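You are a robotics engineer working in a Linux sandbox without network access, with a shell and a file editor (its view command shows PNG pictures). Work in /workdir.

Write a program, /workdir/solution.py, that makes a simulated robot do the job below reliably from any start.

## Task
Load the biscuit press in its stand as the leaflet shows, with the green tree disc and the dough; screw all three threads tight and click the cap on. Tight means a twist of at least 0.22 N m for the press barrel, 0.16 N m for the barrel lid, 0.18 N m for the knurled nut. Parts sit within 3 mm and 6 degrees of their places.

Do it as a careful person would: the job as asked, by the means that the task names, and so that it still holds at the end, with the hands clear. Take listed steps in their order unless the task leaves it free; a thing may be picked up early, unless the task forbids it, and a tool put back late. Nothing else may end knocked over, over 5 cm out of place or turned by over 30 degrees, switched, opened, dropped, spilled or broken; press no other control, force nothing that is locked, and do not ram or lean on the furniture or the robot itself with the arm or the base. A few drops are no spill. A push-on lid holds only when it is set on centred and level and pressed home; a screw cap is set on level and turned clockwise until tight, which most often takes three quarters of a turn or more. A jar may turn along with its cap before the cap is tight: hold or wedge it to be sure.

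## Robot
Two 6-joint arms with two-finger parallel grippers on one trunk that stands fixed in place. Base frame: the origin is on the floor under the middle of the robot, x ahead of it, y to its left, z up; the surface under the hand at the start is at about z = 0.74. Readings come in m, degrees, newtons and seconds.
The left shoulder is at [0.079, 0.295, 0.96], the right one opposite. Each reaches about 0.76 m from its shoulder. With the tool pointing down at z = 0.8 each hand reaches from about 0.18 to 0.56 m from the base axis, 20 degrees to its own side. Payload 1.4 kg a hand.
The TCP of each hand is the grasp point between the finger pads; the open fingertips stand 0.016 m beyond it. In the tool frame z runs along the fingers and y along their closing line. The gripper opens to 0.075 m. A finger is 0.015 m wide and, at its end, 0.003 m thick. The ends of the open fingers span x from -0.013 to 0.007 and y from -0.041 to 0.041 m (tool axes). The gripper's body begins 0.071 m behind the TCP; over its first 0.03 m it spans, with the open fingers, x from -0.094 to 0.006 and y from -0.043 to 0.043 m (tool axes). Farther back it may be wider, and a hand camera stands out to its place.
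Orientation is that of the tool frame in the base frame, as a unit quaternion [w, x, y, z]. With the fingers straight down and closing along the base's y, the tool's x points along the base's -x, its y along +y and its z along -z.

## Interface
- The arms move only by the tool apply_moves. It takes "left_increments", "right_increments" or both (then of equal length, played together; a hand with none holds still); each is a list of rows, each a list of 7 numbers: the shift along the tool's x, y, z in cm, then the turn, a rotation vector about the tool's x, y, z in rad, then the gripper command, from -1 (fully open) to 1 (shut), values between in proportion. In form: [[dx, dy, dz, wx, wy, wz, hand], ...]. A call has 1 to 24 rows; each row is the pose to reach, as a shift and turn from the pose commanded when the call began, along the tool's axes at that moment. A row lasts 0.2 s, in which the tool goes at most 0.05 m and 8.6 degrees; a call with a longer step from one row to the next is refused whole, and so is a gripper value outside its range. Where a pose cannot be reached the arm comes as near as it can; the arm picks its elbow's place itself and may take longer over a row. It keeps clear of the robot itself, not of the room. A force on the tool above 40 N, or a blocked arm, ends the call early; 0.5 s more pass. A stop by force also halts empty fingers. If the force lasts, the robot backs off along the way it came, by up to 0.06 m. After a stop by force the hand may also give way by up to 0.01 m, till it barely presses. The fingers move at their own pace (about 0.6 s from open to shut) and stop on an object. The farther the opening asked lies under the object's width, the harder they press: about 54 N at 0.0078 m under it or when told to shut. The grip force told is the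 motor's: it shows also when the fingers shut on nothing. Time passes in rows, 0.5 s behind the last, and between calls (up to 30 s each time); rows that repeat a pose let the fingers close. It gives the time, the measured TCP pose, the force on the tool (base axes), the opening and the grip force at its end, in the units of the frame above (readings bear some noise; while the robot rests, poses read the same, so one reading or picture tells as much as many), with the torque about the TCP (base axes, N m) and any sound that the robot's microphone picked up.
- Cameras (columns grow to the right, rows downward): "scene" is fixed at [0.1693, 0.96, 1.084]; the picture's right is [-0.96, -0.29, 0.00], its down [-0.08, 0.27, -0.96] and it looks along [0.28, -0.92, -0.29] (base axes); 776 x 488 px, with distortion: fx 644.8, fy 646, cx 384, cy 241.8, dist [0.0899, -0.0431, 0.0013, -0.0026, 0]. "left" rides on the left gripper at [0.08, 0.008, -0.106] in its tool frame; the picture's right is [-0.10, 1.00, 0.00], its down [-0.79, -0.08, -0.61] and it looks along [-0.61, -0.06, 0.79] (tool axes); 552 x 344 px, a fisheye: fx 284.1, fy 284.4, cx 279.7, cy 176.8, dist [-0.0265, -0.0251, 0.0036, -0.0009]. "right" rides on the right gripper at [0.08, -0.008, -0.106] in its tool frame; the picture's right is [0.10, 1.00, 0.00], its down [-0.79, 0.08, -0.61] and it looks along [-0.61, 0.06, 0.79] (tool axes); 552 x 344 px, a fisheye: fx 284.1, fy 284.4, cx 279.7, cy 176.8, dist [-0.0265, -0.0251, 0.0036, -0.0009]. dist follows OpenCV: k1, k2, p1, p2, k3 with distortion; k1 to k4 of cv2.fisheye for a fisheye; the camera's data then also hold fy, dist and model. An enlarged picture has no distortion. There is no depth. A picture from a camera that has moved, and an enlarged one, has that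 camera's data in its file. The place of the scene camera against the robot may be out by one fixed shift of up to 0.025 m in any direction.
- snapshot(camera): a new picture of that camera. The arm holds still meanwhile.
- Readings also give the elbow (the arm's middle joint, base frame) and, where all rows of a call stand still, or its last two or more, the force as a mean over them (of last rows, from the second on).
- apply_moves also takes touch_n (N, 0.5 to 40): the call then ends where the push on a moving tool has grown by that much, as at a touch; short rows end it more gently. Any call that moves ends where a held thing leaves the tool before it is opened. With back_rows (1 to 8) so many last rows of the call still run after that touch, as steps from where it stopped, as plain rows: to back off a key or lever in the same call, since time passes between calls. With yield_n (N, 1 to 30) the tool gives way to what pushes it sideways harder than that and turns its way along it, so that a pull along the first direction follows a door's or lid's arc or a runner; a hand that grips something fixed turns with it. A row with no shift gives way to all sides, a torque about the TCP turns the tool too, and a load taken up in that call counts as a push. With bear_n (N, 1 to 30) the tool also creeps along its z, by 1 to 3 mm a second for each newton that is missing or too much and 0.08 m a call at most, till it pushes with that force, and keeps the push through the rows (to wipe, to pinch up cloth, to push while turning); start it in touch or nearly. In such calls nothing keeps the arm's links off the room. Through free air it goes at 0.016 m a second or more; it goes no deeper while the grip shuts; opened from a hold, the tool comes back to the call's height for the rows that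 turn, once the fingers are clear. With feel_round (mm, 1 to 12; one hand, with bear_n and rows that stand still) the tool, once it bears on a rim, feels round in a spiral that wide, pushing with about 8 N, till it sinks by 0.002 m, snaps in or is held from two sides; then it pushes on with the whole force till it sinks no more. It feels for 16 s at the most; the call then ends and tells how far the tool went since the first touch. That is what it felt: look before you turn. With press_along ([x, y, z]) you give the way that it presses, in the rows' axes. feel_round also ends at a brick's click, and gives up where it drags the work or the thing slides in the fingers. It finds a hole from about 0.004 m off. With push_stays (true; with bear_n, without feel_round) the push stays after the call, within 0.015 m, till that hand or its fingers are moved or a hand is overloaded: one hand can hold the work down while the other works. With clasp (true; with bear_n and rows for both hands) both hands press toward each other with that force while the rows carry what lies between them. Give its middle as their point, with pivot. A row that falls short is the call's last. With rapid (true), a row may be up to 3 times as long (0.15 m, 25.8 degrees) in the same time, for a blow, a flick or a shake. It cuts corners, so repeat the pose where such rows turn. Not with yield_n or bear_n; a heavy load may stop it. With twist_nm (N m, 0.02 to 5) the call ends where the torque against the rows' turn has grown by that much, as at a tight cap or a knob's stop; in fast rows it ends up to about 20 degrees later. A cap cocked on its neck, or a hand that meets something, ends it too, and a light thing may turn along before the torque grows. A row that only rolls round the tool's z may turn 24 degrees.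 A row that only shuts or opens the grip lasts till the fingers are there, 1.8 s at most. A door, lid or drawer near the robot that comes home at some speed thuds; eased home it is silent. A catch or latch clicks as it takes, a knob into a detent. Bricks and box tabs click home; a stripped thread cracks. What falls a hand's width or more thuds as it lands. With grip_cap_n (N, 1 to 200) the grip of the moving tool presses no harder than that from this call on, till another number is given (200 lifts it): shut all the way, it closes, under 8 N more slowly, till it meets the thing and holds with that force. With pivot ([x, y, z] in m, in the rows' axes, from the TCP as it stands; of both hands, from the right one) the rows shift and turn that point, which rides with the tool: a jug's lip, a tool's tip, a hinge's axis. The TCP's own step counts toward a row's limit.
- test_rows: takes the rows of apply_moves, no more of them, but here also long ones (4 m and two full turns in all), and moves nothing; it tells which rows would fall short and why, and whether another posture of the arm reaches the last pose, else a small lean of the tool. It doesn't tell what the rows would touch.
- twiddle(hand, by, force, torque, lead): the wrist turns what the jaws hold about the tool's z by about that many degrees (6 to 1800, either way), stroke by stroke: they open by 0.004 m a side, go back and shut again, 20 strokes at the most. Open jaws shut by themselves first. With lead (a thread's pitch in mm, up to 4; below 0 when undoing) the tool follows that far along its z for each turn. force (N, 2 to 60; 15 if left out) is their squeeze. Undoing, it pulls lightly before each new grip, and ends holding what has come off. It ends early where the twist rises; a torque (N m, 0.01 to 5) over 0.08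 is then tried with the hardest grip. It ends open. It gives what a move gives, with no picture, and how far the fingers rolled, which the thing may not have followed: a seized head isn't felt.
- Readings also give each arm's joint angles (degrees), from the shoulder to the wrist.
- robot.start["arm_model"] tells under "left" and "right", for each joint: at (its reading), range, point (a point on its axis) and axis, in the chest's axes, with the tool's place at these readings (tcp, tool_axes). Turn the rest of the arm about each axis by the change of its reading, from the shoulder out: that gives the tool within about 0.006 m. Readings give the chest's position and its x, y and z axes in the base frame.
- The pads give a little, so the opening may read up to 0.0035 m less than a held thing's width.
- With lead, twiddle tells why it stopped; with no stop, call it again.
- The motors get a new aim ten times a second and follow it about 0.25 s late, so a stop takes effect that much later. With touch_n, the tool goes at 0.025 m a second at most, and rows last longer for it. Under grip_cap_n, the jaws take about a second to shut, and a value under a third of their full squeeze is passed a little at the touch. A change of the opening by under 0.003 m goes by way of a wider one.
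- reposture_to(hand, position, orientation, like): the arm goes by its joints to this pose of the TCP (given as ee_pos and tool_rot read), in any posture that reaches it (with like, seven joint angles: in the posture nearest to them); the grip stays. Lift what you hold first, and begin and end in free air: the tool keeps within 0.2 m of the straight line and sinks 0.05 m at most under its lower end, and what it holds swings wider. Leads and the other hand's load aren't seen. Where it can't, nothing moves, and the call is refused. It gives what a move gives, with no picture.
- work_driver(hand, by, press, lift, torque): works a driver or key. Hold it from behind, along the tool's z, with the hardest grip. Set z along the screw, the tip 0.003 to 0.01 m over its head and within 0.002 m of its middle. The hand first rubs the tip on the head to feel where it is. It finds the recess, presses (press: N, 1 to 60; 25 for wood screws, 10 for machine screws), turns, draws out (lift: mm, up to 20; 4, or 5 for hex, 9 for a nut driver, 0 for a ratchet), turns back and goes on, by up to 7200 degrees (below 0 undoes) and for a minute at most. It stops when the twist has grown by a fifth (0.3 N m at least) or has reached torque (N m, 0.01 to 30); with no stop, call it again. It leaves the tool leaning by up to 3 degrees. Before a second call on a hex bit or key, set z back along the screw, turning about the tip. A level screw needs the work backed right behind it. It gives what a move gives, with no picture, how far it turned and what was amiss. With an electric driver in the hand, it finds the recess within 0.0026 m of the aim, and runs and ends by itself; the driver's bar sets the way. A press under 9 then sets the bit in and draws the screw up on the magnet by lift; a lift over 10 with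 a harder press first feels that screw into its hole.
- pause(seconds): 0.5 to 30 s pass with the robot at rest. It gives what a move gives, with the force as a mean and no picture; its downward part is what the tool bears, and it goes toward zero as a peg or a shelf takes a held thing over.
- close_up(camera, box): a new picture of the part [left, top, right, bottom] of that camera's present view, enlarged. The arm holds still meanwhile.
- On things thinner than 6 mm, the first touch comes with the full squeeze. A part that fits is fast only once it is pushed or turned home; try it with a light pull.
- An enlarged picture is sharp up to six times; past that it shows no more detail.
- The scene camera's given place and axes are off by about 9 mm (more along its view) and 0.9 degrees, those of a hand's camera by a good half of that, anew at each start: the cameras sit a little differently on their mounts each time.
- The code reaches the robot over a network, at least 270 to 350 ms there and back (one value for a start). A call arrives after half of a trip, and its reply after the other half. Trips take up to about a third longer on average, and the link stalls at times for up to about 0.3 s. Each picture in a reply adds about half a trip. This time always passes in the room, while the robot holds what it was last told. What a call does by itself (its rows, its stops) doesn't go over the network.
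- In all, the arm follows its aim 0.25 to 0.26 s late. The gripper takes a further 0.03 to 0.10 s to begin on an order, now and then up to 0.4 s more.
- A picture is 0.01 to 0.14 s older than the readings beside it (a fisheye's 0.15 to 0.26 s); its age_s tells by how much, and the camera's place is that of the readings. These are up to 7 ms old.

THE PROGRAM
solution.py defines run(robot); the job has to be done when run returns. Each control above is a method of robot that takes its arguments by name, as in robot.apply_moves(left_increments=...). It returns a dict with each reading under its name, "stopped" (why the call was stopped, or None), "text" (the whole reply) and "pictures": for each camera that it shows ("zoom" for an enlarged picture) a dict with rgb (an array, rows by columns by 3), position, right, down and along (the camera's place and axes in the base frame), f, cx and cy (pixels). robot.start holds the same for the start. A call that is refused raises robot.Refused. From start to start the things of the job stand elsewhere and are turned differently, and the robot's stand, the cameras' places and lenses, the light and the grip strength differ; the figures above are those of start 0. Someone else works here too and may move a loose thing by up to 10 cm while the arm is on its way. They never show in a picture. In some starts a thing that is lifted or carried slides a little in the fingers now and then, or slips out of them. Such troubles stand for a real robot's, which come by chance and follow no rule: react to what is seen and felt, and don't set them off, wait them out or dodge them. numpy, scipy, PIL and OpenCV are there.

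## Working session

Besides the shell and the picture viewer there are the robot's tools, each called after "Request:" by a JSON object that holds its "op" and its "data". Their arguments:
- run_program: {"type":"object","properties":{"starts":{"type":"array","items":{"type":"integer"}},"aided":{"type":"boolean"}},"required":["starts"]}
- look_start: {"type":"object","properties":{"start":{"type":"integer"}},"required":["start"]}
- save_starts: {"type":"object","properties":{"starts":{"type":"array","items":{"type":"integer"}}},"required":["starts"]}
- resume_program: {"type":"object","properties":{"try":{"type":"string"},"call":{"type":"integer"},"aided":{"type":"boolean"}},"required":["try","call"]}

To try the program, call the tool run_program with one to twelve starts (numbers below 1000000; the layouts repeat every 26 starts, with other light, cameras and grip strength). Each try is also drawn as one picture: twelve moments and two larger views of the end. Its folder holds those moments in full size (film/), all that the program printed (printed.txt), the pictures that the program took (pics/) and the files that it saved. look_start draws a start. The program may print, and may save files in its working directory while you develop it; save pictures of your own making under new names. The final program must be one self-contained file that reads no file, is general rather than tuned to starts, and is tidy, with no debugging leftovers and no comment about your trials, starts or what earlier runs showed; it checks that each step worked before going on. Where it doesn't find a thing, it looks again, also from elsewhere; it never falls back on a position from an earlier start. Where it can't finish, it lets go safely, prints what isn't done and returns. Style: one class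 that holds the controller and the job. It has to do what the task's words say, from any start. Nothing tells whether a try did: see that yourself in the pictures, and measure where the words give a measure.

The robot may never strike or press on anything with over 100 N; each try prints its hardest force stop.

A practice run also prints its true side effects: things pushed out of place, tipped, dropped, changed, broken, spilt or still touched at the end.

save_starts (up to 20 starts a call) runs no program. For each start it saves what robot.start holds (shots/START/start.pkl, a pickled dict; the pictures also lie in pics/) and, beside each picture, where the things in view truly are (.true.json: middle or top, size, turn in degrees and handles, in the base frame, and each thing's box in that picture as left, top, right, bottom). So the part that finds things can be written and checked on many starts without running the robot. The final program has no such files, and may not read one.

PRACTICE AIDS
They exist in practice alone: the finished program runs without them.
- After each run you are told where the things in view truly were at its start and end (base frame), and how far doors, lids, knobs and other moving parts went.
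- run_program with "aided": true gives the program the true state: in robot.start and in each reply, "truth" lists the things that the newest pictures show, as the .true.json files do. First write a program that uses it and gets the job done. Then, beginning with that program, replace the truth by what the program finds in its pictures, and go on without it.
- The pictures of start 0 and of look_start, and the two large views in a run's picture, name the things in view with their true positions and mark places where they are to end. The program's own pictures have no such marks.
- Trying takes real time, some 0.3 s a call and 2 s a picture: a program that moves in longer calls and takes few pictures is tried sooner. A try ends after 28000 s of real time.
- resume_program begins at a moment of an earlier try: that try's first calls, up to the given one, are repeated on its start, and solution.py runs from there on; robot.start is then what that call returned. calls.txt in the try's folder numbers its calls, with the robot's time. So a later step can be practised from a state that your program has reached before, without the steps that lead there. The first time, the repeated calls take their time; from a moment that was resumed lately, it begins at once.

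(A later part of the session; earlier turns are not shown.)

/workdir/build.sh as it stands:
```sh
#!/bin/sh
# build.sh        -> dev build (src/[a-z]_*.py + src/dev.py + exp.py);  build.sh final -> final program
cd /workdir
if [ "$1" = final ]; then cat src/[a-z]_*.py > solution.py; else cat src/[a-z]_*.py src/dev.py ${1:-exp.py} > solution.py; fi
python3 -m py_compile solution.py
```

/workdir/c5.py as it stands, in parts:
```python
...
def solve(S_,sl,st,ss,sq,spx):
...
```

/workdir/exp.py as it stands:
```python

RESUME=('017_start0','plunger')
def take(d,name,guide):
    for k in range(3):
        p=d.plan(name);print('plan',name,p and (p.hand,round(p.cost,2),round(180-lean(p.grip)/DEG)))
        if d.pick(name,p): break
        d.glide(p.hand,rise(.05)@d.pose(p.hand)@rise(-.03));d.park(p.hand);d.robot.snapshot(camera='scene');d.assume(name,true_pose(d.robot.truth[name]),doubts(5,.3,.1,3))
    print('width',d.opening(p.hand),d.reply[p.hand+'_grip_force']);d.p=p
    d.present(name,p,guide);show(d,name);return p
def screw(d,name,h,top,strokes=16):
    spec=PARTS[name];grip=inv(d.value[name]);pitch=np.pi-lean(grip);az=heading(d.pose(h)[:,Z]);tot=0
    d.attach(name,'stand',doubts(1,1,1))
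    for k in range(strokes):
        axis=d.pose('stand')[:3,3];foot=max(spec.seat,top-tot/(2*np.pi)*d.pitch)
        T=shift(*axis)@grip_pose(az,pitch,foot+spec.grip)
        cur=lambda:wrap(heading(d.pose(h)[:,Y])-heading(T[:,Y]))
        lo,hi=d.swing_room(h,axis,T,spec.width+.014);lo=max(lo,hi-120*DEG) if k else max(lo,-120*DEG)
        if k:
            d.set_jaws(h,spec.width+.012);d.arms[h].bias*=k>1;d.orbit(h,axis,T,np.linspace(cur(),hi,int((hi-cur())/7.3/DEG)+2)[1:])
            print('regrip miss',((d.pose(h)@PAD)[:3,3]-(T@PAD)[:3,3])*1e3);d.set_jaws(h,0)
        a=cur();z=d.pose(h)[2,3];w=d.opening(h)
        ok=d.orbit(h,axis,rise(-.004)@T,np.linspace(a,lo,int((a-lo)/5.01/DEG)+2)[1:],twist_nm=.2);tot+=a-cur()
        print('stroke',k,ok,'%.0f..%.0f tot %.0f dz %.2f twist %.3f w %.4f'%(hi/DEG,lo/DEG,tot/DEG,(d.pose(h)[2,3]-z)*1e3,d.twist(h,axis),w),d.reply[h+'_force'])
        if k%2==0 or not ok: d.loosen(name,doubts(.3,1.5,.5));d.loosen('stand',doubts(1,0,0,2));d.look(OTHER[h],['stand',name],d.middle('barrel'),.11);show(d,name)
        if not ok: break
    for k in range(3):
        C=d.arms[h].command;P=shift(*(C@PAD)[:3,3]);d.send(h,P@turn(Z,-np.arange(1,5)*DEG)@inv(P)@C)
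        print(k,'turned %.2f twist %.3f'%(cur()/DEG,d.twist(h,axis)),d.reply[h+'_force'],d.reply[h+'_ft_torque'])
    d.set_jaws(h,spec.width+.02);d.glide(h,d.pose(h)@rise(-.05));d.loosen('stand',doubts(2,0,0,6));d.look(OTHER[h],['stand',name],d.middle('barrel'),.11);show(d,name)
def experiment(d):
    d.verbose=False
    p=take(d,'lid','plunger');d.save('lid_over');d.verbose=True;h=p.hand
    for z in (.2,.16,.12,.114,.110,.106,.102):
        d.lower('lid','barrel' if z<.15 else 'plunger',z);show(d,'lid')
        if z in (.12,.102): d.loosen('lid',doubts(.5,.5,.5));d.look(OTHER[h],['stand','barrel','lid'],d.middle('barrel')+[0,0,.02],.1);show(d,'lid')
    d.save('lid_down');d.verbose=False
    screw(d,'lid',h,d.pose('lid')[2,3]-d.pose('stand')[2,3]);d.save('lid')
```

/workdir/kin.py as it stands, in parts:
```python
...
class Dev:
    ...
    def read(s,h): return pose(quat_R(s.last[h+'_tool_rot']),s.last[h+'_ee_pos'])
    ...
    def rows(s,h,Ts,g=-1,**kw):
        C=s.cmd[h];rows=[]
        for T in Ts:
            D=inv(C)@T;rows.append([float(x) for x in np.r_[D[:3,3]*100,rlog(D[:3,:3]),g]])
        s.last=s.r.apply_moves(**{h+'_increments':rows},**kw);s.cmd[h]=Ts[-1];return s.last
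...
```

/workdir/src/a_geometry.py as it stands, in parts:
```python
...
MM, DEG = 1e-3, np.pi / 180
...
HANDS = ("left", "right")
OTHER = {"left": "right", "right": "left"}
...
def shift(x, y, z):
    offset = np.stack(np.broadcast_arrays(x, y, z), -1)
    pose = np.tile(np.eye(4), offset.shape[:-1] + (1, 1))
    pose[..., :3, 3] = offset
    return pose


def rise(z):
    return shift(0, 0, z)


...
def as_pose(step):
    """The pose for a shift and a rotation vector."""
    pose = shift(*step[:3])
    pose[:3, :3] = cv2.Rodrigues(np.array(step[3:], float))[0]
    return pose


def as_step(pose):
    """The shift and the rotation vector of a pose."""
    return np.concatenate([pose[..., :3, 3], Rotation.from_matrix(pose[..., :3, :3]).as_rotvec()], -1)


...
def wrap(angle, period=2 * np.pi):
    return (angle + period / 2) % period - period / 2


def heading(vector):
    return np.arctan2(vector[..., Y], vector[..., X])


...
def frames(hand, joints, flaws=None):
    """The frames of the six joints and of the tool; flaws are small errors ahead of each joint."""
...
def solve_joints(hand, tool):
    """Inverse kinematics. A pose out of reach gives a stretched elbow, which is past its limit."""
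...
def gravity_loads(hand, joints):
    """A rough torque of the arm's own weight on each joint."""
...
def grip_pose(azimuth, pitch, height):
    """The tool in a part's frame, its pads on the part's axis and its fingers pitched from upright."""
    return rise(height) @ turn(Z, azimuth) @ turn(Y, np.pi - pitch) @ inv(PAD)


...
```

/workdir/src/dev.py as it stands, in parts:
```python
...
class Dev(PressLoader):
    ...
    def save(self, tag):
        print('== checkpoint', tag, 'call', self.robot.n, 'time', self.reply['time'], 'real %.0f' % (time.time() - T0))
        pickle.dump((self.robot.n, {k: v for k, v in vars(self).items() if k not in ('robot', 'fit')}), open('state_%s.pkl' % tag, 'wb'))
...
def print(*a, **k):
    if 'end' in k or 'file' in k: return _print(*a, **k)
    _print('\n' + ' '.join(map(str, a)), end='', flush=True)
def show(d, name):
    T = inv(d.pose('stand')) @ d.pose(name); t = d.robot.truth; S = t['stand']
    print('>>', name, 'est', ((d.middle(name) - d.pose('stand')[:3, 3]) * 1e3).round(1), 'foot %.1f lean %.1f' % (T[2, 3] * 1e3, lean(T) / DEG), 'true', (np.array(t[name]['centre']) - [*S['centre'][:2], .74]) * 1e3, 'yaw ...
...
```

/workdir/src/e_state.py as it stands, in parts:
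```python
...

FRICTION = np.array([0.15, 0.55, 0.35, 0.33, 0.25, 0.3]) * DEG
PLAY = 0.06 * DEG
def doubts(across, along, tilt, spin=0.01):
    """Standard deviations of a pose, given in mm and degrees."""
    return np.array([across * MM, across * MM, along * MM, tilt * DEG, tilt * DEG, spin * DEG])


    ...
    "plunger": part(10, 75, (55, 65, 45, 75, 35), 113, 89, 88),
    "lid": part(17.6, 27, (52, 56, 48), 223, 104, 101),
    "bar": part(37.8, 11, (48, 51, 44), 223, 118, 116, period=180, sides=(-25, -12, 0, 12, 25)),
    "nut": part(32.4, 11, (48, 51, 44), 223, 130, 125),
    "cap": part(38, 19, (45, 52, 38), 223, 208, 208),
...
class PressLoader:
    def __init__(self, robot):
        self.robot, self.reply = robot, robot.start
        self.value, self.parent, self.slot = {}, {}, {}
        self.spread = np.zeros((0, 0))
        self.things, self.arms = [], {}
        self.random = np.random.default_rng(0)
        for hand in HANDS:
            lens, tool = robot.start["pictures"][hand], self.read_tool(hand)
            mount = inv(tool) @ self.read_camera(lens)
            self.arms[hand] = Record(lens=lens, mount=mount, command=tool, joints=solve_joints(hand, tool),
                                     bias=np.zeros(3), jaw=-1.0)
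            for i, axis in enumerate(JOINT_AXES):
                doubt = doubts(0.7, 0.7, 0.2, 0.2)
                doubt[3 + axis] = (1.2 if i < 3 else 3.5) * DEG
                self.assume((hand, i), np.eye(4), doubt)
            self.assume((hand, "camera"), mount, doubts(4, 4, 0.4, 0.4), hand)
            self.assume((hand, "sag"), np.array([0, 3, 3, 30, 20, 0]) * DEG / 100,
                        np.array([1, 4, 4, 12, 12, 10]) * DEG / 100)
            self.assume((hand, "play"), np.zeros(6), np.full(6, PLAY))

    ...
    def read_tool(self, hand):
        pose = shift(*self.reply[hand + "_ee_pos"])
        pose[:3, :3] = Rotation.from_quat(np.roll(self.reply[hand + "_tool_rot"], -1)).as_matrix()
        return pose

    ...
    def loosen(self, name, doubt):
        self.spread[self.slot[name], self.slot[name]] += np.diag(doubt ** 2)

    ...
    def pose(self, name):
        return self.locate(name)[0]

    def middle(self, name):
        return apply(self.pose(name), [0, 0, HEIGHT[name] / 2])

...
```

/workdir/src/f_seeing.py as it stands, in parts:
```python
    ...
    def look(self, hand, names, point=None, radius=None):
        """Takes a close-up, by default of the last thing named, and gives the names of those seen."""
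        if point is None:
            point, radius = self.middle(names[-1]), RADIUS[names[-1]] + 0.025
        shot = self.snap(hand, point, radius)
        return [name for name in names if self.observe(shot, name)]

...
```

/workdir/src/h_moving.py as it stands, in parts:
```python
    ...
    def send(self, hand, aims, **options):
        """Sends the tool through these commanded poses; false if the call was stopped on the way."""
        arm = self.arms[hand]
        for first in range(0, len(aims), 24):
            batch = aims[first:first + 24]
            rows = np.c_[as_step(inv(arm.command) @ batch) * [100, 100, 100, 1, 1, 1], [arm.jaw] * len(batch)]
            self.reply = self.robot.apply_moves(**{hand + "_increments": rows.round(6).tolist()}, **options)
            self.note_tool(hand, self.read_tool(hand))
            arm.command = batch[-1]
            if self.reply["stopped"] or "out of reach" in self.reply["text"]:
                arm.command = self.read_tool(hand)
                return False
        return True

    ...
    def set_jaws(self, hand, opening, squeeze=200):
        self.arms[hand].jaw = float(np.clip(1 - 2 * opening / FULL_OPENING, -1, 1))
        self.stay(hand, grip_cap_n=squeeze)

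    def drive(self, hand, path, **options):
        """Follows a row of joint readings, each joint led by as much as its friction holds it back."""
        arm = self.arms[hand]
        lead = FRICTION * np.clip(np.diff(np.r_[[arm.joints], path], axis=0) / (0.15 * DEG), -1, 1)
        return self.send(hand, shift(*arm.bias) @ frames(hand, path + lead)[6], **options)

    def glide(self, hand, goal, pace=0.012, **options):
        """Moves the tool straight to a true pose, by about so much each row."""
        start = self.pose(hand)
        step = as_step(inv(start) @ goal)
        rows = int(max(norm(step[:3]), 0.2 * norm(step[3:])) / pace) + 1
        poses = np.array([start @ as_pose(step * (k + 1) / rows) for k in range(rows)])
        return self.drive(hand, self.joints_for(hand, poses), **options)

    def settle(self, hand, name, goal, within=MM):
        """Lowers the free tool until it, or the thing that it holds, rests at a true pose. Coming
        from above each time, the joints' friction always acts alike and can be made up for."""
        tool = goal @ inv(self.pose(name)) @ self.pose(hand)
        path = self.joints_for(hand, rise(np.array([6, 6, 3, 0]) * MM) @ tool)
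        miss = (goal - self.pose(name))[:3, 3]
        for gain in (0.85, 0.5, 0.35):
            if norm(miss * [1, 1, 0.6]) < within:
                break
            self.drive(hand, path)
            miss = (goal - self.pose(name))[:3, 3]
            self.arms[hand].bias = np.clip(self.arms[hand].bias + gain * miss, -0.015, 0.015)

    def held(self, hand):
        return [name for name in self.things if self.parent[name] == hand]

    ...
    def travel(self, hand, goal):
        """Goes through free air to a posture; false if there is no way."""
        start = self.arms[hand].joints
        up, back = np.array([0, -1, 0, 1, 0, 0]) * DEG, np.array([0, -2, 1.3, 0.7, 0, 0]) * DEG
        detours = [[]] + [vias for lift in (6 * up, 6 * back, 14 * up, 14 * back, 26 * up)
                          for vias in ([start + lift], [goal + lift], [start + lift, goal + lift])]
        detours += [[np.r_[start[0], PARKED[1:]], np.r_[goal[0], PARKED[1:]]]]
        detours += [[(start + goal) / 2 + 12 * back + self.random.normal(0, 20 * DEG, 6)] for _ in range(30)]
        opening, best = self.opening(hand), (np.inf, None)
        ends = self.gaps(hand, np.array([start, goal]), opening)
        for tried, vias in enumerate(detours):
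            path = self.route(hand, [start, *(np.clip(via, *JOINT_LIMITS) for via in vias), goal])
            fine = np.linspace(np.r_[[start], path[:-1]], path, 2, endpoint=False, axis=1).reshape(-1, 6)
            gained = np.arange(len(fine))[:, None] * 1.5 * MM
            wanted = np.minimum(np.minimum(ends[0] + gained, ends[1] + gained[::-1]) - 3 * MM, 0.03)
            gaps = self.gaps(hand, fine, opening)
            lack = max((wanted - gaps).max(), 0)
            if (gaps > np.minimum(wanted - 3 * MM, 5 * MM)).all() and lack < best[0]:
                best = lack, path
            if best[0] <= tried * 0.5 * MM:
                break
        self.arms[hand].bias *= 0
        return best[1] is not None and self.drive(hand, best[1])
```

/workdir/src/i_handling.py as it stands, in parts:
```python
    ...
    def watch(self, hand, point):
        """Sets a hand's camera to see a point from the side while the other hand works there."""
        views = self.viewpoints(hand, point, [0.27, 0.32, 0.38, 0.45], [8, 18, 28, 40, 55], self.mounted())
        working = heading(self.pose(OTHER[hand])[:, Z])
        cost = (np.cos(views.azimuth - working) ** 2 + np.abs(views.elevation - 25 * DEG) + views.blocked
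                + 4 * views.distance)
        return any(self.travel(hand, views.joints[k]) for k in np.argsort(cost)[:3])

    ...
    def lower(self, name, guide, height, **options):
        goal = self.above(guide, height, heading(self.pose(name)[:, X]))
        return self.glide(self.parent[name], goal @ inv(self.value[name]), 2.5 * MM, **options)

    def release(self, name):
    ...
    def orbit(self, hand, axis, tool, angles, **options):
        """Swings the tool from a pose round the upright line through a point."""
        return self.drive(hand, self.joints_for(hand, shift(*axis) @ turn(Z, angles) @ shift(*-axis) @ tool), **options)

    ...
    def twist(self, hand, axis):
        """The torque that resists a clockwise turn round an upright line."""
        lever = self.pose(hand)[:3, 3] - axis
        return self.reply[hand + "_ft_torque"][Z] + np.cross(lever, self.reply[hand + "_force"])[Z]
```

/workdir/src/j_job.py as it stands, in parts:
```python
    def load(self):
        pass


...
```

View /workdir/v/a.png

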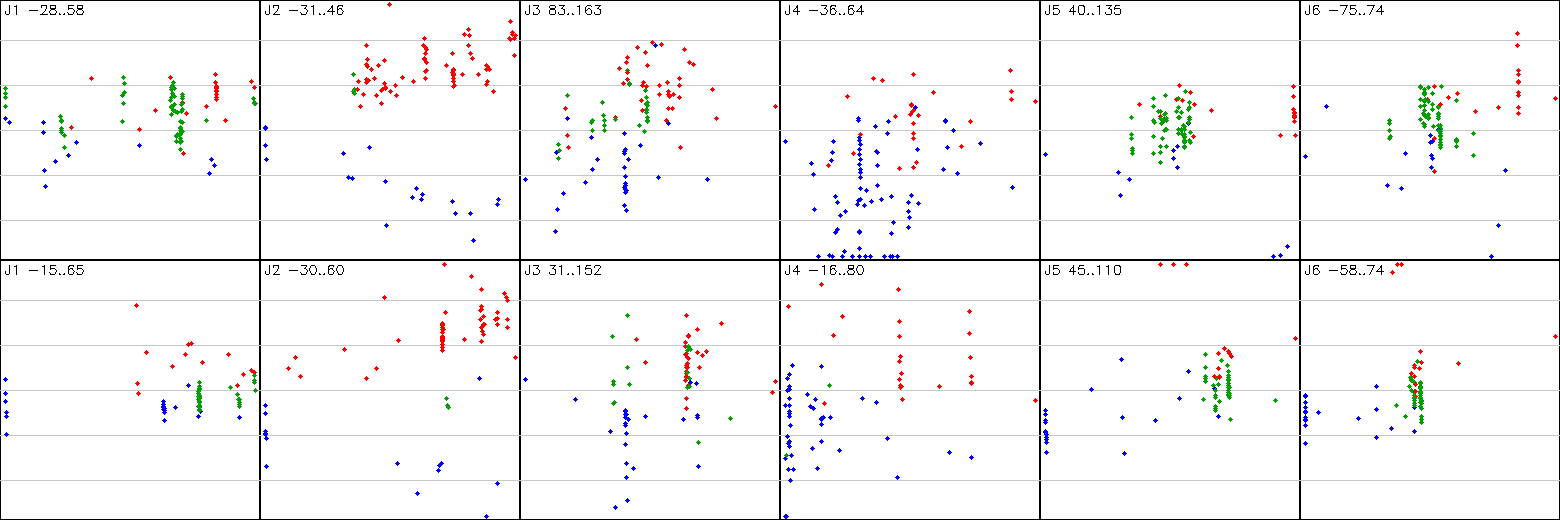

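```bash
cd /workdir && ls runs/*/rows.pkl; cat > c8.py <<'E'
import pickle,numpy as np,glob
exec(open('src/a_geometry.py').read())
np.set_printoptions(precision=2,suppress=True)
for st in ('0','7'):
 R=[r for f in glob.glob(f'runs/01[0-9]_start{st}/rows.pkl') for r in pickle.load(open(f,'rb'))]
 for h in HANDS:
  rs=[r for r in R if r['hand']==h and len(r['aims'])>3 and not r['o'] and r.get('by','travel') in('travel','glide','settle') and norm(r['reply'][h+'_force'])<3]
  if not rs: continue
  L=gravity_loads(h,np.array([r['q'] for r in rs]));V=np.array([r['aims'][-1]-r['aims'][-3] for r in rs])/DEG;E=np.array([r['aims'][-1]-r['q'] for r in rs])/DEG
  for j in range(6):
    k=(abs(V[:,j])>.5)&(abs(E[:,j])<1.5);s=np.sign(V[k,j]);A=np.c_[s,s*abs(L[k,j]),L[k,j],s*0+1]
    c=np.linalg.solve(A.T@A+.3*np.eye(4),A.T@E[k,j]);print(st,h,j+1,k.sum(),c,'rms %.2f'%(E[k,j]-A@c).std(),'load %.1f..%.1f'%(L[k,j].min(),L[k,j].max()))
E
python3 c8.py
```

```text
runs/009_start0/rows.pkl
runs/009_start7/rows.pkl
runs/010_start0/rows.pkl
runs/011_start0/rows.pkl
runs/012_start0/rows.pkl
runs/013_start0/rows.pkl
runs/015_start0/rows.pkl
runs/016_start0/rows.pkl
runs/017_start0/rows.pkl
runs/018_start0/rows.pkl
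runs/019_start0/rows.pkl
0 left 1 32 [ 0.17  0.    0.   -0.  ] rms 0.26 load -0.0..-0.0
0 left 2 105 [ 0.04  0.08  0.   -0.07] rms 0.19 load 1.9..12.5
0 left 3 93 [-0.4   0.15 -0.04  0.13] rms 0.23 load 3.6..7.0
0 left 4 103 [-0.04  0.26 -0.59  0.29] rms 0.39 load -0.1..1.5
0 left 5 20 [ 0.37 -0.04  0.17 -0.15] rms 0.18 load -0.3..0.5
0 left 6 26 [ 0.31  0.    0.   -0.01] rms 0.22 load -0.0..0.0
0 right 1 23 [0.28 0.   0.   0.09] rms 0.21 load 0.0..0.0
0 right 2 60 [ 0.18  0.06 -0.01 -0.11] rms 0.21 load 1.9..14.0
0 right 3 42 [-0.2   0.1   0.02 -0.27] rms 0.25 load 4.4..6.7
0 right 4 60 [ 0.02  0.34  0.14 -0.08] rms 0.34 load -0.2..1.4
0 right 5 20 [ 0.24  0.15 -0.15  0.11] rms 0.22 load -0.3..0.3
0 right 6 21 [ 0.27 -0.    0.   -0.03] rms 0.22 load -0.0..0.0
```

```bash
cd /workdir && cat > c8.py <<'E'
import pickle,numpy as np,glob
from scipy.optimize import least_squares
exec(open('src/a_geometry.py').read())
np.set_printoptions(precision=2,suppress=True,linewidth=200)
R=[r for f in glob.glob(f'runs/01[0-9]_start0/rows.pkl') for r in pickle.load(open(f,'rb'))]
for h in HANDS:
  rs=[r for r in R if r['hand']==h and len(r['aims'])>2 and not r['o'] and (r.get('by','travel') in('travel','glide','settle') or r.get('by')=='orbit' and r['reply'][h+'_grip_force']<1) and norm(r['reply'][h+'_force'])<3.5 and abs(r['aims'][-1]-r['q']).max()<3*DEG]
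  A=np.array([np.r_[[r['aims'][0]]*(24-len(r['aims'])+1),r['aims'][1:]] for r in rs]);Q0=np.array([r['q0'] for r in rs]);Q=np.array([r['q'] for r in rs]);L=gravity_loads(h,Q);T=frames(h,Q)[6];by=np.array([r.get('by','travel') for r in rs])
  def res(p):
    F=abs(p[:6]+np.r_[0,p[6:10],0]*abs(L))*DEG;G=np.r_[0,p[10:14],0]*L*DEG;q=Q0.copy()
    for k in range(24): q=np.clip(q,A[:,k]-F+G,A[:,k]+F+G)
    q=q+(A[:,-1]+G-q)*p[14:20]
    P=frames(h,q)[6];return np.c_[(T-P)[:,:3,3]/MM,as_step(inv(P)@T)[:,3:]/DEG*4]
  p0=np.r_[[0.15, 0.55, 0.35, 0.33, 0.25, 0.3],np.zeros(14)];print(h,len(rs),'now',res(p0).std(0),res(p0).mean(0))
  for free in (range(6),range(7),range(10),range(14),range(20)):
    def full(x): p=p0.copy();p[list(free)]=x;return p
    s=least_squares(lambda x:res(full(x)).ravel(),p0[list(free)],loss='soft_l1',diff_step=None);e=res(full(s.x));print(' ',s.x,'\n    ',e.std(0),{b:e[by==b,:3].std().round(2) for b in set(by)})
E
python3 c8.py
```

```text
Traceback (most recent call last):
  File "/workdir/c8.py", line 8, in <module>
    A=np.array([np.r_[[r['aims'][0]]*(24-len(r['aims'])+1),r['aims'][1:]] for r in rs]);Q0=np.array([r['q0'] for r in rs]);Q=np.array([r['q'] for r in rs]);L=gravity_loads(h,Q);T=frames(h,Q)[6];by=np.array([r.get('by','travel') for r in rs])
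                ~~~~~^^^^^^^^^^^^^^^^^^^^^^^^^^^^^^^^^^^^^^^^^^^^^^^^^^^^
ValueError: all the input arrays must have same number of dimensions, but the array at index 0 has 1 dimension(s) and the array at index 1 has 2 dimension(s)
```

```bash
cd /workdir && sed -i "s/len(r\['aims'\])>2 and/2<len(r['aims'])<25 and/" c8.py && python3 c8.py | sed 's/np.float64//g;s/np.str_//g'
```

```text
left 124 now [1.37 2.12 2.76 0.68 2.37 0.67] [-0.6   1.69 -0.51 -0.59  1.28 -0.23]
  [0.34 0.54 0.34 0.38 0.2  0.38] 
     [1.39 1.85 2.81 0.62 2.39 0.66] {('settle'): (1.65), ('travel'): (2.18), ('glide'): (3.16), ('orbit'): (1.02)}
  [0.34 0.09 0.37 0.43 0.2  0.39 0.05] 
     [1.34 1.85 2.53 0.65 2.29 0.69] {('settle'): (1.52), ('travel'): (2.21), ('glide'): (2.98), ('orbit'): (1.05)}
  [ 0.34  0.05  0.56 -0.06  0.21  0.39  0.06 -0.04  0.47 -0.1 ] 
     [1.3  1.84 2.62 0.62 2.24 0.64] {('settle'): (1.48), ('travel'): (2.15), ('glide'): (3.04), ('orbit'): (0.92)}
  [ 0.35 -0.07  0.64  0.22  0.2   0.37  0.09 -0.04  0.14 -0.01  0.01  0.02  0.22 -0.1 ] 
     [1.17 1.73 2.27 0.66 2.   0.59] {('settle'): (1.39), ('travel'): (2.07), ('glide'): (2.32), ('orbit'): (0.62)}
  [ 0.51 -0.13  0.53  0.11  1.21  0.54  0.11 -0.03  0.1  -1.48  0.01  0.01  0.24 -0.01  0.36  0.19 -0.23 -0.59  0.8   0.37] 
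     [1.17 1.67 2.26 0.66 1.99 0.53] {('settle'): (1.34), ('travel'): (2.03), ('glide'): (2.34), ('orbit'): (0.58)}
right 70 now [1.13 1.06 2.43 0.56 1.45 0.56] [-0.4   0.01 -0.1  -0.21  0.18  0.08]
  [0.22 0.6  0.34 0.37 0.33 0.3 ] 
     [0.99 1.1  2.37 0.56 1.45 0.53] {('settle'): (1.32), ('travel'): (1.7), ('glide'): (2.68), ('orbit'): (0.64)}
  [0.22 0.26 0.39 0.4  0.33 0.3  0.03] 
     [0.99 1.07 2.19 0.55 1.38 0.5 ] {('settle'): (1.22), ('travel'): (1.69), ('glide'): (2.3), ('orbit'): (0.54)}
  [ 0.24  0.28 -1.28 -0.06  0.29  0.31  0.04  0.27  0.37  0.39] 
     [0.96 1.04 2.07 0.56 1.33 0.53] {('settle'): (1.15), ('travel'): (1.68), ('glide'): (2.1), ('orbit'): (0.44)}
  [ 0.23  0.23 -0.8  -0.06  0.3   0.28  0.05  0.2   0.39 -0.18  0.01  0.01 -0.04  0.49] 
     [0.96 1.04 2.11 0.57 1.35 0.52] {('settle'): (1.18), ('travel'): (1.8), ('glide'): (1.65), ('orbit'): (0.44)}
  [ 0.41  0.36 -0.54  0.02  0.43  0.32  0.06  0.15  0.29 -0.82  0.01  0.01 -0.04  0.97  0.42  0.25 -0.16 -0.16  0.4   0.12] 
     [0.97 0.98 2.19 0.53 1.35 0.51] {('settle'): (1.26), ('travel'): (1.85), ('glide'): (1.43), ('orbit'): (0.44)}
```

```bash
cd /workdir && cat > c9.py <<'E'
exec(open('c8.py').read().split('R=[')[0])
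R=[]
for run,a,b in (('013',0,107),('015',107,142),('017',142,256),('019',256,340)): R+=[r for r in pickle.load(open(f'runs/{run}_start0/rows.pkl','rb')) if a<r['n']<=b]
h='left'
for r in R:
  if r['hand']==h and len(r['aims'])>2 and not r['o']:
    q=r['q0'].copy();L=gravity_loads(h,r['q']);F=np.array([.34,.15+.05*L[1],.37,.4,.25,.35])*DEG
    for a in r['aims']: q=np.clip(q,a-F,a+F)
    P=frames(h,q)[6];T=frames(h,r['q'])[6];print(r['n'],r['by'][:4],len(r['aims']),((T-P)[:3,3]/MM).round(1),(as_step(inv(P)@T)[4]/DEG).round(1),((r['aims'][-1]-r['q'])[1:4]/DEG).round(1),((r['aims'][-1]-r['aims'][-2])[1:4]/DEG).round(1))
E
python3 c9.py | awk 'NR%1==0' | head -90
```

```text
1 trav 8 [-1.2  1.9  0.7] 0.0 [-0.2  0.5 -0.6] [-5.1  2.3 -2.2]
8 trav 11 [-1.1 -2.8  0.8] -0.1 [ 0.5  0.5 -0.5] [ 2.6  1.3 -2. ]
10 trav 13 [-1.   0.1 -1.3] 0.0 [ 0.6 -0.2  0.3] [ 0.9  0.3 -1.9]
12 trav 19 [-1.3  0.3 -0.9] 0.3 [ 0.6 -0.5  0.3] [ 2.1 -2.8  2.3]
14 trav 12 [1.  1.4 0.5] 0.3 [-0.5  0.7 -0.8] [-3.3  4.5 -3.9]
16 trav 15 [-1.5 -0.2 -1.3] 0.3 [ 0.4 -0.5  0.4] [ 1.  -0.8  0.4]
18 trav 12 [-1.7  0.8 -1.1] 0.1 [ 0.  -0.7  0.3] [-3.3 -0.9  2.6]
36 trav 7 [ 1.1 -1.4 -0.1] -0.2 [ 0.4  0.4 -0.2] [ 4.3  2.  -1.8]
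38 trav 5 [ 1.1 -0.2 -0.1] -0.1 [ 0.3  0.5 -0.2] [ 1.1  2.8 -5. ]
41 glid 3 [ 0.2 -0.4 -0.7] 0.1 [ 0.3  0.2 -0.2] [ 2.8 -0.1 -3. ]
43 sett 4 [ 0.6  0.4 -0.1] -0.4 [0.5 0.1 0.1] [ 0.7  0.2 -0.9]
45 glid 4 [-2.7 -0.7 -1.4] 0.5 [-0.6 -0.6  0.2] [-2.  -0.9  2.9]
48 trav 30 [-2.  -1.3 -2.6] 0.2 [ 0.5 -0.7 -0. ] [ 5.2 -1.5 -1.8]
52 sett 4 [-0.9  1.8 -2.3] 0.1 [ 0.7 -0.2  0.1] [ 0.3  0.2 -0.5]
53 sett 4 [-0.2 -0.1 -0.7] -0.0 [ 0.7  0.2 -0.2] [ 0.3  0.2 -0.5]
54 sett 4 [-0.8  0.2 -1.8] -0.0 [ 0.7 -0.1  0.1] [ 0.3  0.2 -0.5]
57 glid 4 [-0.8  0.3 -1.9] 0.3 [ 0.4  0.4 -0.4] [ 0.3  0.1 -0.3]
59 glid 4 [-2.5 -0.1 -2.9] 0.9 [-1.2  0.1 -0.2] [-1.6 -0.3  1.7]
64 trav 9 [-1.   1.4 -1.5] 0.4 [-0.9 -0.2  0.1] [-0.6 -0.3  0.4]
66 trav 6 [-0.3  0.5 -1. ] 0.0 [ 0.6  0.1 -0. ] [ 0.4  3.1 -5.5]
69 glid 3 [-0.5 -1.8  0.3] -0.0 [ 0.8 -0.5 -0.4] [ 2.3 -1.4 -1. ]
71 sett 4 [-1.3 -1.  -0.7] 0.1 [ 0.7  0.2 -0.4] [ 0.4  0.1 -0.5]
72 sett 4 [-0.2 -0.  -0.7] -0.0 [ 0.7 -0.   0. ] [ 0.4  0.1 -0.5]
73 sett 4 [-3.  -0.8 -2.7] 0.6 [ 0.5  0.1 -0.6] [ 0.4  0.1 -0.5]
74 sett 4 [ 0.1 -0.4 -0.2] 0.0 [ 0.7  0.3 -0.3] [ 0.4  0.1 -0.5]
75 sett 4 [-1.7  1.3 -1.5] 0.3 [ 0.7  0.1 -0.2] [ 0.4  0.1 -0.5]
77 glid 4 [-1.3 -0.1 -2.1] 0.4 [-0.9 -0.3  0.2] [-1.3 -0.6  1.9]
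79 trav 14 [-2.  -1.6  0.2] 0.2 [ 0.7 -0.  -0.7] [ 3. -0. -3.]
83 sett 4 [-0.6  0.3  0.8] -0.0 [ 0.8  0.2 -0.4] [ 0.5  0.1 -0.6]
84 sett 4 [-1.2  0.8 -0.9] 0.2 [ 0.6  0.1 -0.4] [ 0.5  0.1 -0.6]
85 sett 4 [ 1.   0.5 -0.6] -0.2 [0.5 0.2 0.1] [ 0.5  0.1 -0.6]
86 sett 4 [ 0.1 -0.4  0.4] -0.2 [ 0.7  0.3 -0.2] [ 0.5  0.1 -0.6]
87 sett 4 [-1.3  0.8 -1. ] 0.3 [ 0.6  0.3 -0.7] [ 0.5  0.1 -0.6]
90 sett 4 [-0.2 -1.  -0.4] -0.0 [ 0.5  0.4 -0.3] [ 0.5  0.1 -0.6]
91 sett 4 [ 0.5  1.  -0. ] -0.1 [ 0.6  0.3 -0.3] [ 0.5  0.1 -0.6]
92 sett 4 [-1.3 -0.4 -0.5] 0.2 [ 0.6  0.3 -0.5] [ 0.5  0.1 -0.6]
93 sett 4 [1.3 0.1 0.2] -0.4 [0.6 0.2 0.1] [ 0.5  0.1 -0.6]
94 sett 4 [-1.2 -0.1 -1.2] 0.0 [ 0.5  0.1 -0.1] [ 0.5  0.1 -0.6]
97 sett 4 [-1.   0.1 -1.2] 0.0 [ 0.5  0.1 -0.1] [ 0.5  0.1 -0.6]
98 sett 4 [ 0.4 -0.   0.1] -0.2 [ 0.6  0.3 -0.2] [ 0.5  0.1 -0.6]
99 sett 4 [-0.4  0.2  0.1] 0.1 [ 0.7  0.4 -0.5] [ 0.5  0.1 -0.6]
104 glid 4 [ 0.1 -0.8 -0.6] -0.0 [-0.7  0.4  0.6] [-2.5  0.9  1.6]
108 trav 15 [-0.1 -0.7 -1.7] 0.3 [-0.3 -0.6  0.4] [-3.2 -0.7  3.7]
126 trav 17 [-0.3  1.5 -0.4] 0.1 [ 0.5  0.4 -0.7] [ 2.3  1.  -2.4]
202 trav 20 [-0.9  2.7  2.7] -0.1 [ 0.9 -0.2 -0.8] [ 0.5 -0.6 -1. ]
204 glid 6 [-2.2  2.8  2.2] 0.1 [ 1.1 -0.3 -0.9] [ 2.2 -0.9 -1.3]
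206 sett 4 [0.1 0.3 2.1] 0.1 [ 0.9  0.7 -1.1] [ 0.5  0.1 -0.6]
207 sett 4 [0.3 1.5 3.6] -0.3 [ 1.1  0.5 -0.7] [ 0.5  0.1 -0.6]
208 sett 4 [-1.3  1.3  2.1] 0.2 [ 1.   0.5 -1.1] [ 0.5  0.1 -0.6]
210 glid 4 [-3.4 -1.2 -3.8] 1.0 [-0.8 -0.5 -0.3] [-1.4 -0.6  2.1]
211 trav 20 [-2.2  4.1 -3.3] 1.2 [ 0.4  0.  -1.6] [ 3. -0. -3.]
215 sett 4 [-1.8  3.3 -2.4] 1.0 [ 0.5  0.5 -1.5] [ 0.3  0.4 -0.7]
216 sett 4 [-1.8  3.6 -2.2] 1.1 [ 0.5  0.5 -1.6] [ 0.3  0.4 -0.7]
219 sett 4 [-2.3  2.8 -3.2] 0.9 [ 0.5  0.2 -1.1] [ 0.3  0.4 -0.7]
220 sett 4 [-2.8  3.2 -3.5] 1.2 [ 0.5  0.3 -1.5] [ 0.3  0.4 -0.7]
221 glid 7 [-3.   2.9 -2.7] 1.4 [ 0.4  0.7 -2.1] [ 0.2  0.5 -0.8]
222 glid 14 [-3.2  3.4 -2.8] 1.4 [ 0.6  0.5 -1.9] [ 0.3  0.4 -0.8]
224 glid 4 [0.4 1.9 0.6] -0.2 [-0.2  0.1  0.6] [-2.5  0.7  1.9]
229 trav 11 [-0.3  2.7 -1.6] 0.6 [ 0.9 -0.6 -0.9] [ 2.8 -2.4 -1.4]
231 glid 6 [-0.9  3.5 -2.3] 0.7 [ 1.  -0.9 -0.8] [ 2.1 -1.8 -0.4]
233 sett 4 [0.5 1.5 1.8] -0.2 [ 1.2 -0.2 -0.1] [ 0.4  0.1 -0.5]
234 sett 4 [-0.6  2.3 -0.6] 0.2 [ 1.1 -0.2 -0.3] [ 0.4  0.1 -0.5]
235 sett 4 [-1.   2.3 -1.1] 0.2 [ 1.1 -0.3 -0.3] [ 0.4  0.1 -0.5]
237 glid 4 [-1.6  3.8 -5.4] 0.8 [-0.8 -1.1  0.4] [-1.2 -0.6  1.7]
238 trav 14 [ 0.   2.1 -2.4] 0.6 [ 0.3  0.1 -0.8] [ 7.1 -0.3 -6.7]
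242 sett 4 [-1.1  1.8 -1.8] 0.5 [ 0.5  0.2 -0.8] [ 0.3  0.4 -0.8]
243 sett 4 [-1.3  1.9 -1.7] 0.7 [ 0.6  0.4 -1.1] [ 0.3  0.4 -0.8]
244 sett 4 [-1.6  1.3 -0.4] 0.5 [ 0.7  0.4 -1.1] [ 0.3  0.4 -0.8]
247 sett 4 [-1.8  2.  -1.1] 0.7 [ 0.7  0.4 -1.3] [ 0.3  0.4 -0.8]
248 sett 4 [-1.7  0.4 -0.1] 0.2 [ 0.8  0.2 -0.8] [ 0.3  0.4 -0.8]
249 sett 4 [-1.9  1.9  0.5] 0.5 [ 0.9  0.4 -1.4] [ 0.3  0.4 -0.8]
250 glid 5 [-2.4  1.6 -1.7] 0.8 [ 0.7  0.4 -1.4] [ 0.3  0.5 -0.8]
251 glid 6 [-1.9  1.7 -0.9] 0.8 [ 0.7  0.6 -1.7] [ 0.3  0.5 -0.9]
253 glid 4 [ 0.3 -0.4  2.4] -0.1 [-0.3  0.7 -0.1] [-2.8  0.9  2. ]
258 trav 18 [-1.   3.7 -1. ] 0.7 [ 0.8  0.1 -1.4] [ 4.3  0.  -4.3]
260 glid 5 [-0.8 -0.   1. ] 0.5 [ 1.  -0.1 -1.5] [ 2.4 -1.7 -0.9]
262 sett 4 [-0.1  1.9 -0. ] 0.3 [ 0.8  0.1 -0.9] [ 0.5 -0.  -0.5]
263 sett 4 [1.2 3.4 2. ] -0.2 [ 1.  -0.  -0.5] [ 0.5 -0.  -0.5]
264 sett 4 [1.5 2.8 2.6] -0.3 [ 1.1  0.1 -0.4] [ 0.5 -0.  -0.5]
266 glid 4 [-2.7  2.  -3.6] 1.0 [-0.8 -0.4 -0.4] [-1.5 -0.2  1.7]
267 trav 11 [ 0.   2.3 -0.3] 0.5 [-0.5  0.7 -0.4] [-3.8  1.1  2.5]
271 sett 4 [-0.4  0.7  0. ] 0.3 [ 0.4  0.6 -1. ] [ 0.1  0.6 -0.7]
272 sett 4 [-0.3  1.2  0.8] 0.2 [ 0.6  0.6 -0.9] [ 0.1  0.6 -0.7]
273 sett 4 [0.7 0.7 1.4] 0.1 [ 0.5  0.8 -0.8] [ 0.1  0.6 -0.7]
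276 sett 4 [-0.2  0.4  0.6] 0.3 [ 0.4  0.8 -1.1] [ 0.1  0.6 -0.7]
277 glid 11 [-1.   0.9 -0.3] 0.4 [ 0.5  0.5 -1. ] [ 0.2  0.4 -0.6]
278 glid 16 [-0.8  1.5  0.4] 0.7 [ 0.5  0.9 -1.8] [ 0.2  0.4 -0.6]
279 glid 16 [-1.3  1.7 -0. ] 0.6 [ 0.8  0.5 -1.4] [ 0.4  0.3 -0.7]
281 glid 3 [0.1 1.4 0.8] 0.2 [ 0.7  0.5 -0.9] [ 0.3  0.3 -0.8]
283 glid 3 [0.6 0.4 6.3] -0.3 [ 1.5  0.7 -1.4] [ 0.2  0.2 -0.5]
```

```bash
cd /workdir
python3 - <<'E'
p='src/h_moving.py';s=open(p).read()
s=s.replace('''                arm.command = self.read_tool(hand)
''','''                for side in HANDS:
                    self.arms[side].command = self.read_tool(side)
''')
a=s.index('    def drive');b=s.index('    def glide')
s=s[:a]+'''    def drive(self, hand, path, trust=0, **options):
        """Follows a row of joint readings, each joint led by as much as its friction holds it back.
        In free air a share (trust) of the miss at the end is made up for in the moves that follow."""
        arm = self.arms[hand]
        friction = FRICTION + FRICTION_BY_LOAD * np.abs(gravity_loads(hand, path))
        leads = [(solve_joints(hand, arm.command) - arm.joints) / friction[0]]
        for step in np.diff(np.r_[[arm.joints], path], axis=0):
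            leads.append(np.clip(leads[-1] + step / (0.05 * DEG), -1, 1))
        done = self.send(hand, frames(hand, path + friction * leads[1:])[6], **options)
        miss = as_step(inv(frames(hand, path[-1])[6]) @ self.read_tool(hand))
        if done and norm(miss[:3]) < 0.02:
            arm.command = arm.command @ as_pose(miss * np.repeat([trust, min(trust, 0.3)], 3))
        return done

'''+s[b:]
a=s.index('        miss = (goal - self.pose(name))');b=s.index('    def held')
s=s[:a]+'''        for trust in (0.8, 0.5, 0.35):
            if norm((goal - self.pose(name))[:3, 3] * [1, 1, 0.6]) > within:
                self.drive(hand, path, trust)

'''+s[b:]
s=s.replace('''        self.arms[hand].bias *= 0
''','').replace('self.drive(hand, best[1])','self.drive(hand, best[1], 0.3)')
open(p,'w').write(s)
p='src/e_state.py';s=open(p).read()
s=s.replace('FRICTION = np.array([0.15, 0.55, 0.35, 0.33, 0.25, 0.3]) * DEG','FRICTION = np.array([0.27, 0.15, 0.37, 0.38, 0.25, 0.33]) * DEG\nFRICTION_BY_LOAD = np.array([0, 0.05, 0, 0, 0, 0]) * DEG')
s=s.replace('''joints=solve_joints(hand, tool),
                                     bias=np.zeros(3), jaw=-1.0)''','joints=solve_joints(hand, tool), jaw=-1.0)')
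s=s.replace('(52, 56, 48), 223, 104, 101)','(52, 56, 48), 223, 107, 103.5)').replace('223, 118, 116','223, 120, 118.2').replace('223, 130, 125','223, 131, 127.2')
open(p,'w').write(s)
s=open('exp.py').read()
s=s.replace("RESUME=('017_start0','plunger')","RESUME=('019_start0','lid')").replace('d.arms[h].bias*=k>1;','').replace("int((hi-cur())/7.3/DEG)+2)[1:])","int((hi-cur())/7.3/DEG)+2)[1:],trust=.5)")
s=s[:s.index('def experiment')]+'''def experiment(d):
    d.verbose=False;h='left';axis=d.pose('stand')[:3,3]
    T=shift(*axis)@grip_pose(heading(d.pose(h)[:,Z]),52*DEG,.1035+.027);d.glide(h,rise(.005)@T);d.settle(h,h,T);d.set_jaws(h,0)
    for k in range(1,9):
        d.orbit(h,axis,rise(-.004)@T,-np.arange(4*k-3,4*k+1)*DEG);d.robot.snapshot(camera='scene');t=d.robot.truth
        print(k,'turned %.1f twist %.3f'%(wrap(heading(d.pose(h)[:,Y])-heading(T[:,Y]))/DEG,d.twist(h,axis)),d.reply[h+'_force'],[t[n]['yaw'] for n in('lid','barrel','ring','stand')],t['lid']['centre'])
        if abs(t['stand']['yaw']-163)>3: break
    d.set_jaws(h,.04);d.glide(h,d.pose(h)@rise(-.05));d.loosen('stand',doubts(2,0,0,6));d.watch('right',d.middle('barrel'));d.look('right',['stand','lid'],d.middle('barrel'),.11);show(d,'lid');d.save('lid')
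    p=take(d,'bar','plunger');d.save('bar_over');d.verbose=True;h=p.hand
    d.lower('bar','plunger',.2);d.lower('bar','lid',.143);d.watch(OTHER[h],d.middle('lid'));d.look(OTHER[h],['stand','lid','bar'],d.middle('lid'),.1);show(d,'bar')
    for z in (.134,.124,.12,.116): d.lower('bar','lid',z);show(d,'bar')
    d.verbose=False;d.release('bar');show(d,'bar');d.save('bar')
    p=take(d,'nut','plunger');d.save('nut_over');d.verbose=True;h=p.hand
    d.lower('nut','plunger',.2);d.lower('nut','lid',.143);d.watch(OTHER[h],d.middle('lid'));d.look(OTHER[h],['stand','lid','nut'],d.middle('lid'),.1);show(d,'nut')
    for z in (.139,.136,.133,.130): d.lower('nut','lid',z);show(d,'nut')
    d.save('nut_down');d.verbose=False;d.pitch=.002
    screw(d,'nut',h,d.pose('nut')[2,3]-d.pose('stand')[2,3]);d.save('nut')
'''
open('exp.py','w').write(s)
E
./build.sh
```

```text
(no output)
```

Request:
{"op": "resume_program", "data": {"try": "019_start0", "call": 338, "aided": true}}

```text
start 0: the program ran to its end; ended at 979 s after 153 calls; force stops 0; side effects: bp dough broken; picture: runs/020_start0/film.png
truly, at the start (base frame, m): filling stand middle [0.421, 0.078, 0.752], turned 164.0 degrees; disc ring middle [0.31, 0.33, 0.749], turned -86.0 degrees; tree disc middle [0.523, 0.338, 0.76], turned -80.0 degrees; chilled dough roll middle [0.489, 0.523, 0.772], turned -20.0 degrees; press plunger middle [0.366, -0.205, 0.807], turned -42.0 degrees; finger bar middle [0.523, -0.134, 0.744], turned -121.0 degrees; press barrel middle [0.377, 0.243, 0.785], turned -148.0 degrees; barrel lid middle [0.592, 0.155, 0.757], turned -73.0 degrees; knurled nut middle [0.287, -0.14, 0.746], turned -178.0 degrees; push cap middle [0.37, -0.078, 0.753], turned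 -21.0 degrees; heart disc middle [0.536, 0.261, 0.76], turned -80.0 degrees; disc rest middle [0.523, 0.338, 0.749], turned -80.0 degrees; star disc middle [0.51, 0.415, 0.76], turned -80.0 degrees; dough coaster middle [0.35, 0.475, 0.743], turned -90.0 degrees
truly, at the end (base frame, m): filling stand middle [0.421, 0.079, 0.752], turned 163.0 degrees; disc ring middle [0.421, 0.079, 0.763], turned -139.0 degrees; tree disc middle [0.422, 0.079, 0.76], turned -90.0 degrees; chilled dough roll middle [0.423, 0.082, 0.795], turned -94.0 degrees; press plunger middle [0.422, 0.079, 0.895], turned -6.0 degrees; finger bar middle [0.422, 0.079, 0.863], turned -108.0 degrees; press barrel middle [0.421, 0.079, 0.808], turned -11.0 degrees; barrel lid middle [0.421, 0.079, 0.861], turned 89.0 degrees; knurled nut middle [0.421, 0.079, 0.873], turned 160.0 degrees; push cap middle [0.37, -0.078, 0.753], turned -21.0 degrees; heart disc middle [0.536, 0.261, 0.76], turned -80.0 degrees; disc rest middle [0.523, 0.338, 0.749], turned -80.0 degrees; star disc middle [0.51, 0.415, 0.76], turned -80.0 degrees; biscuit press leaflet middle [0.779, 0.031, 0.873], turned -100.0 degrees; dough coaster middle [0.35, 0.475, 0.743], turned -90.0 degrees
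calls 491 pics 28 real 361 in calls 357
```

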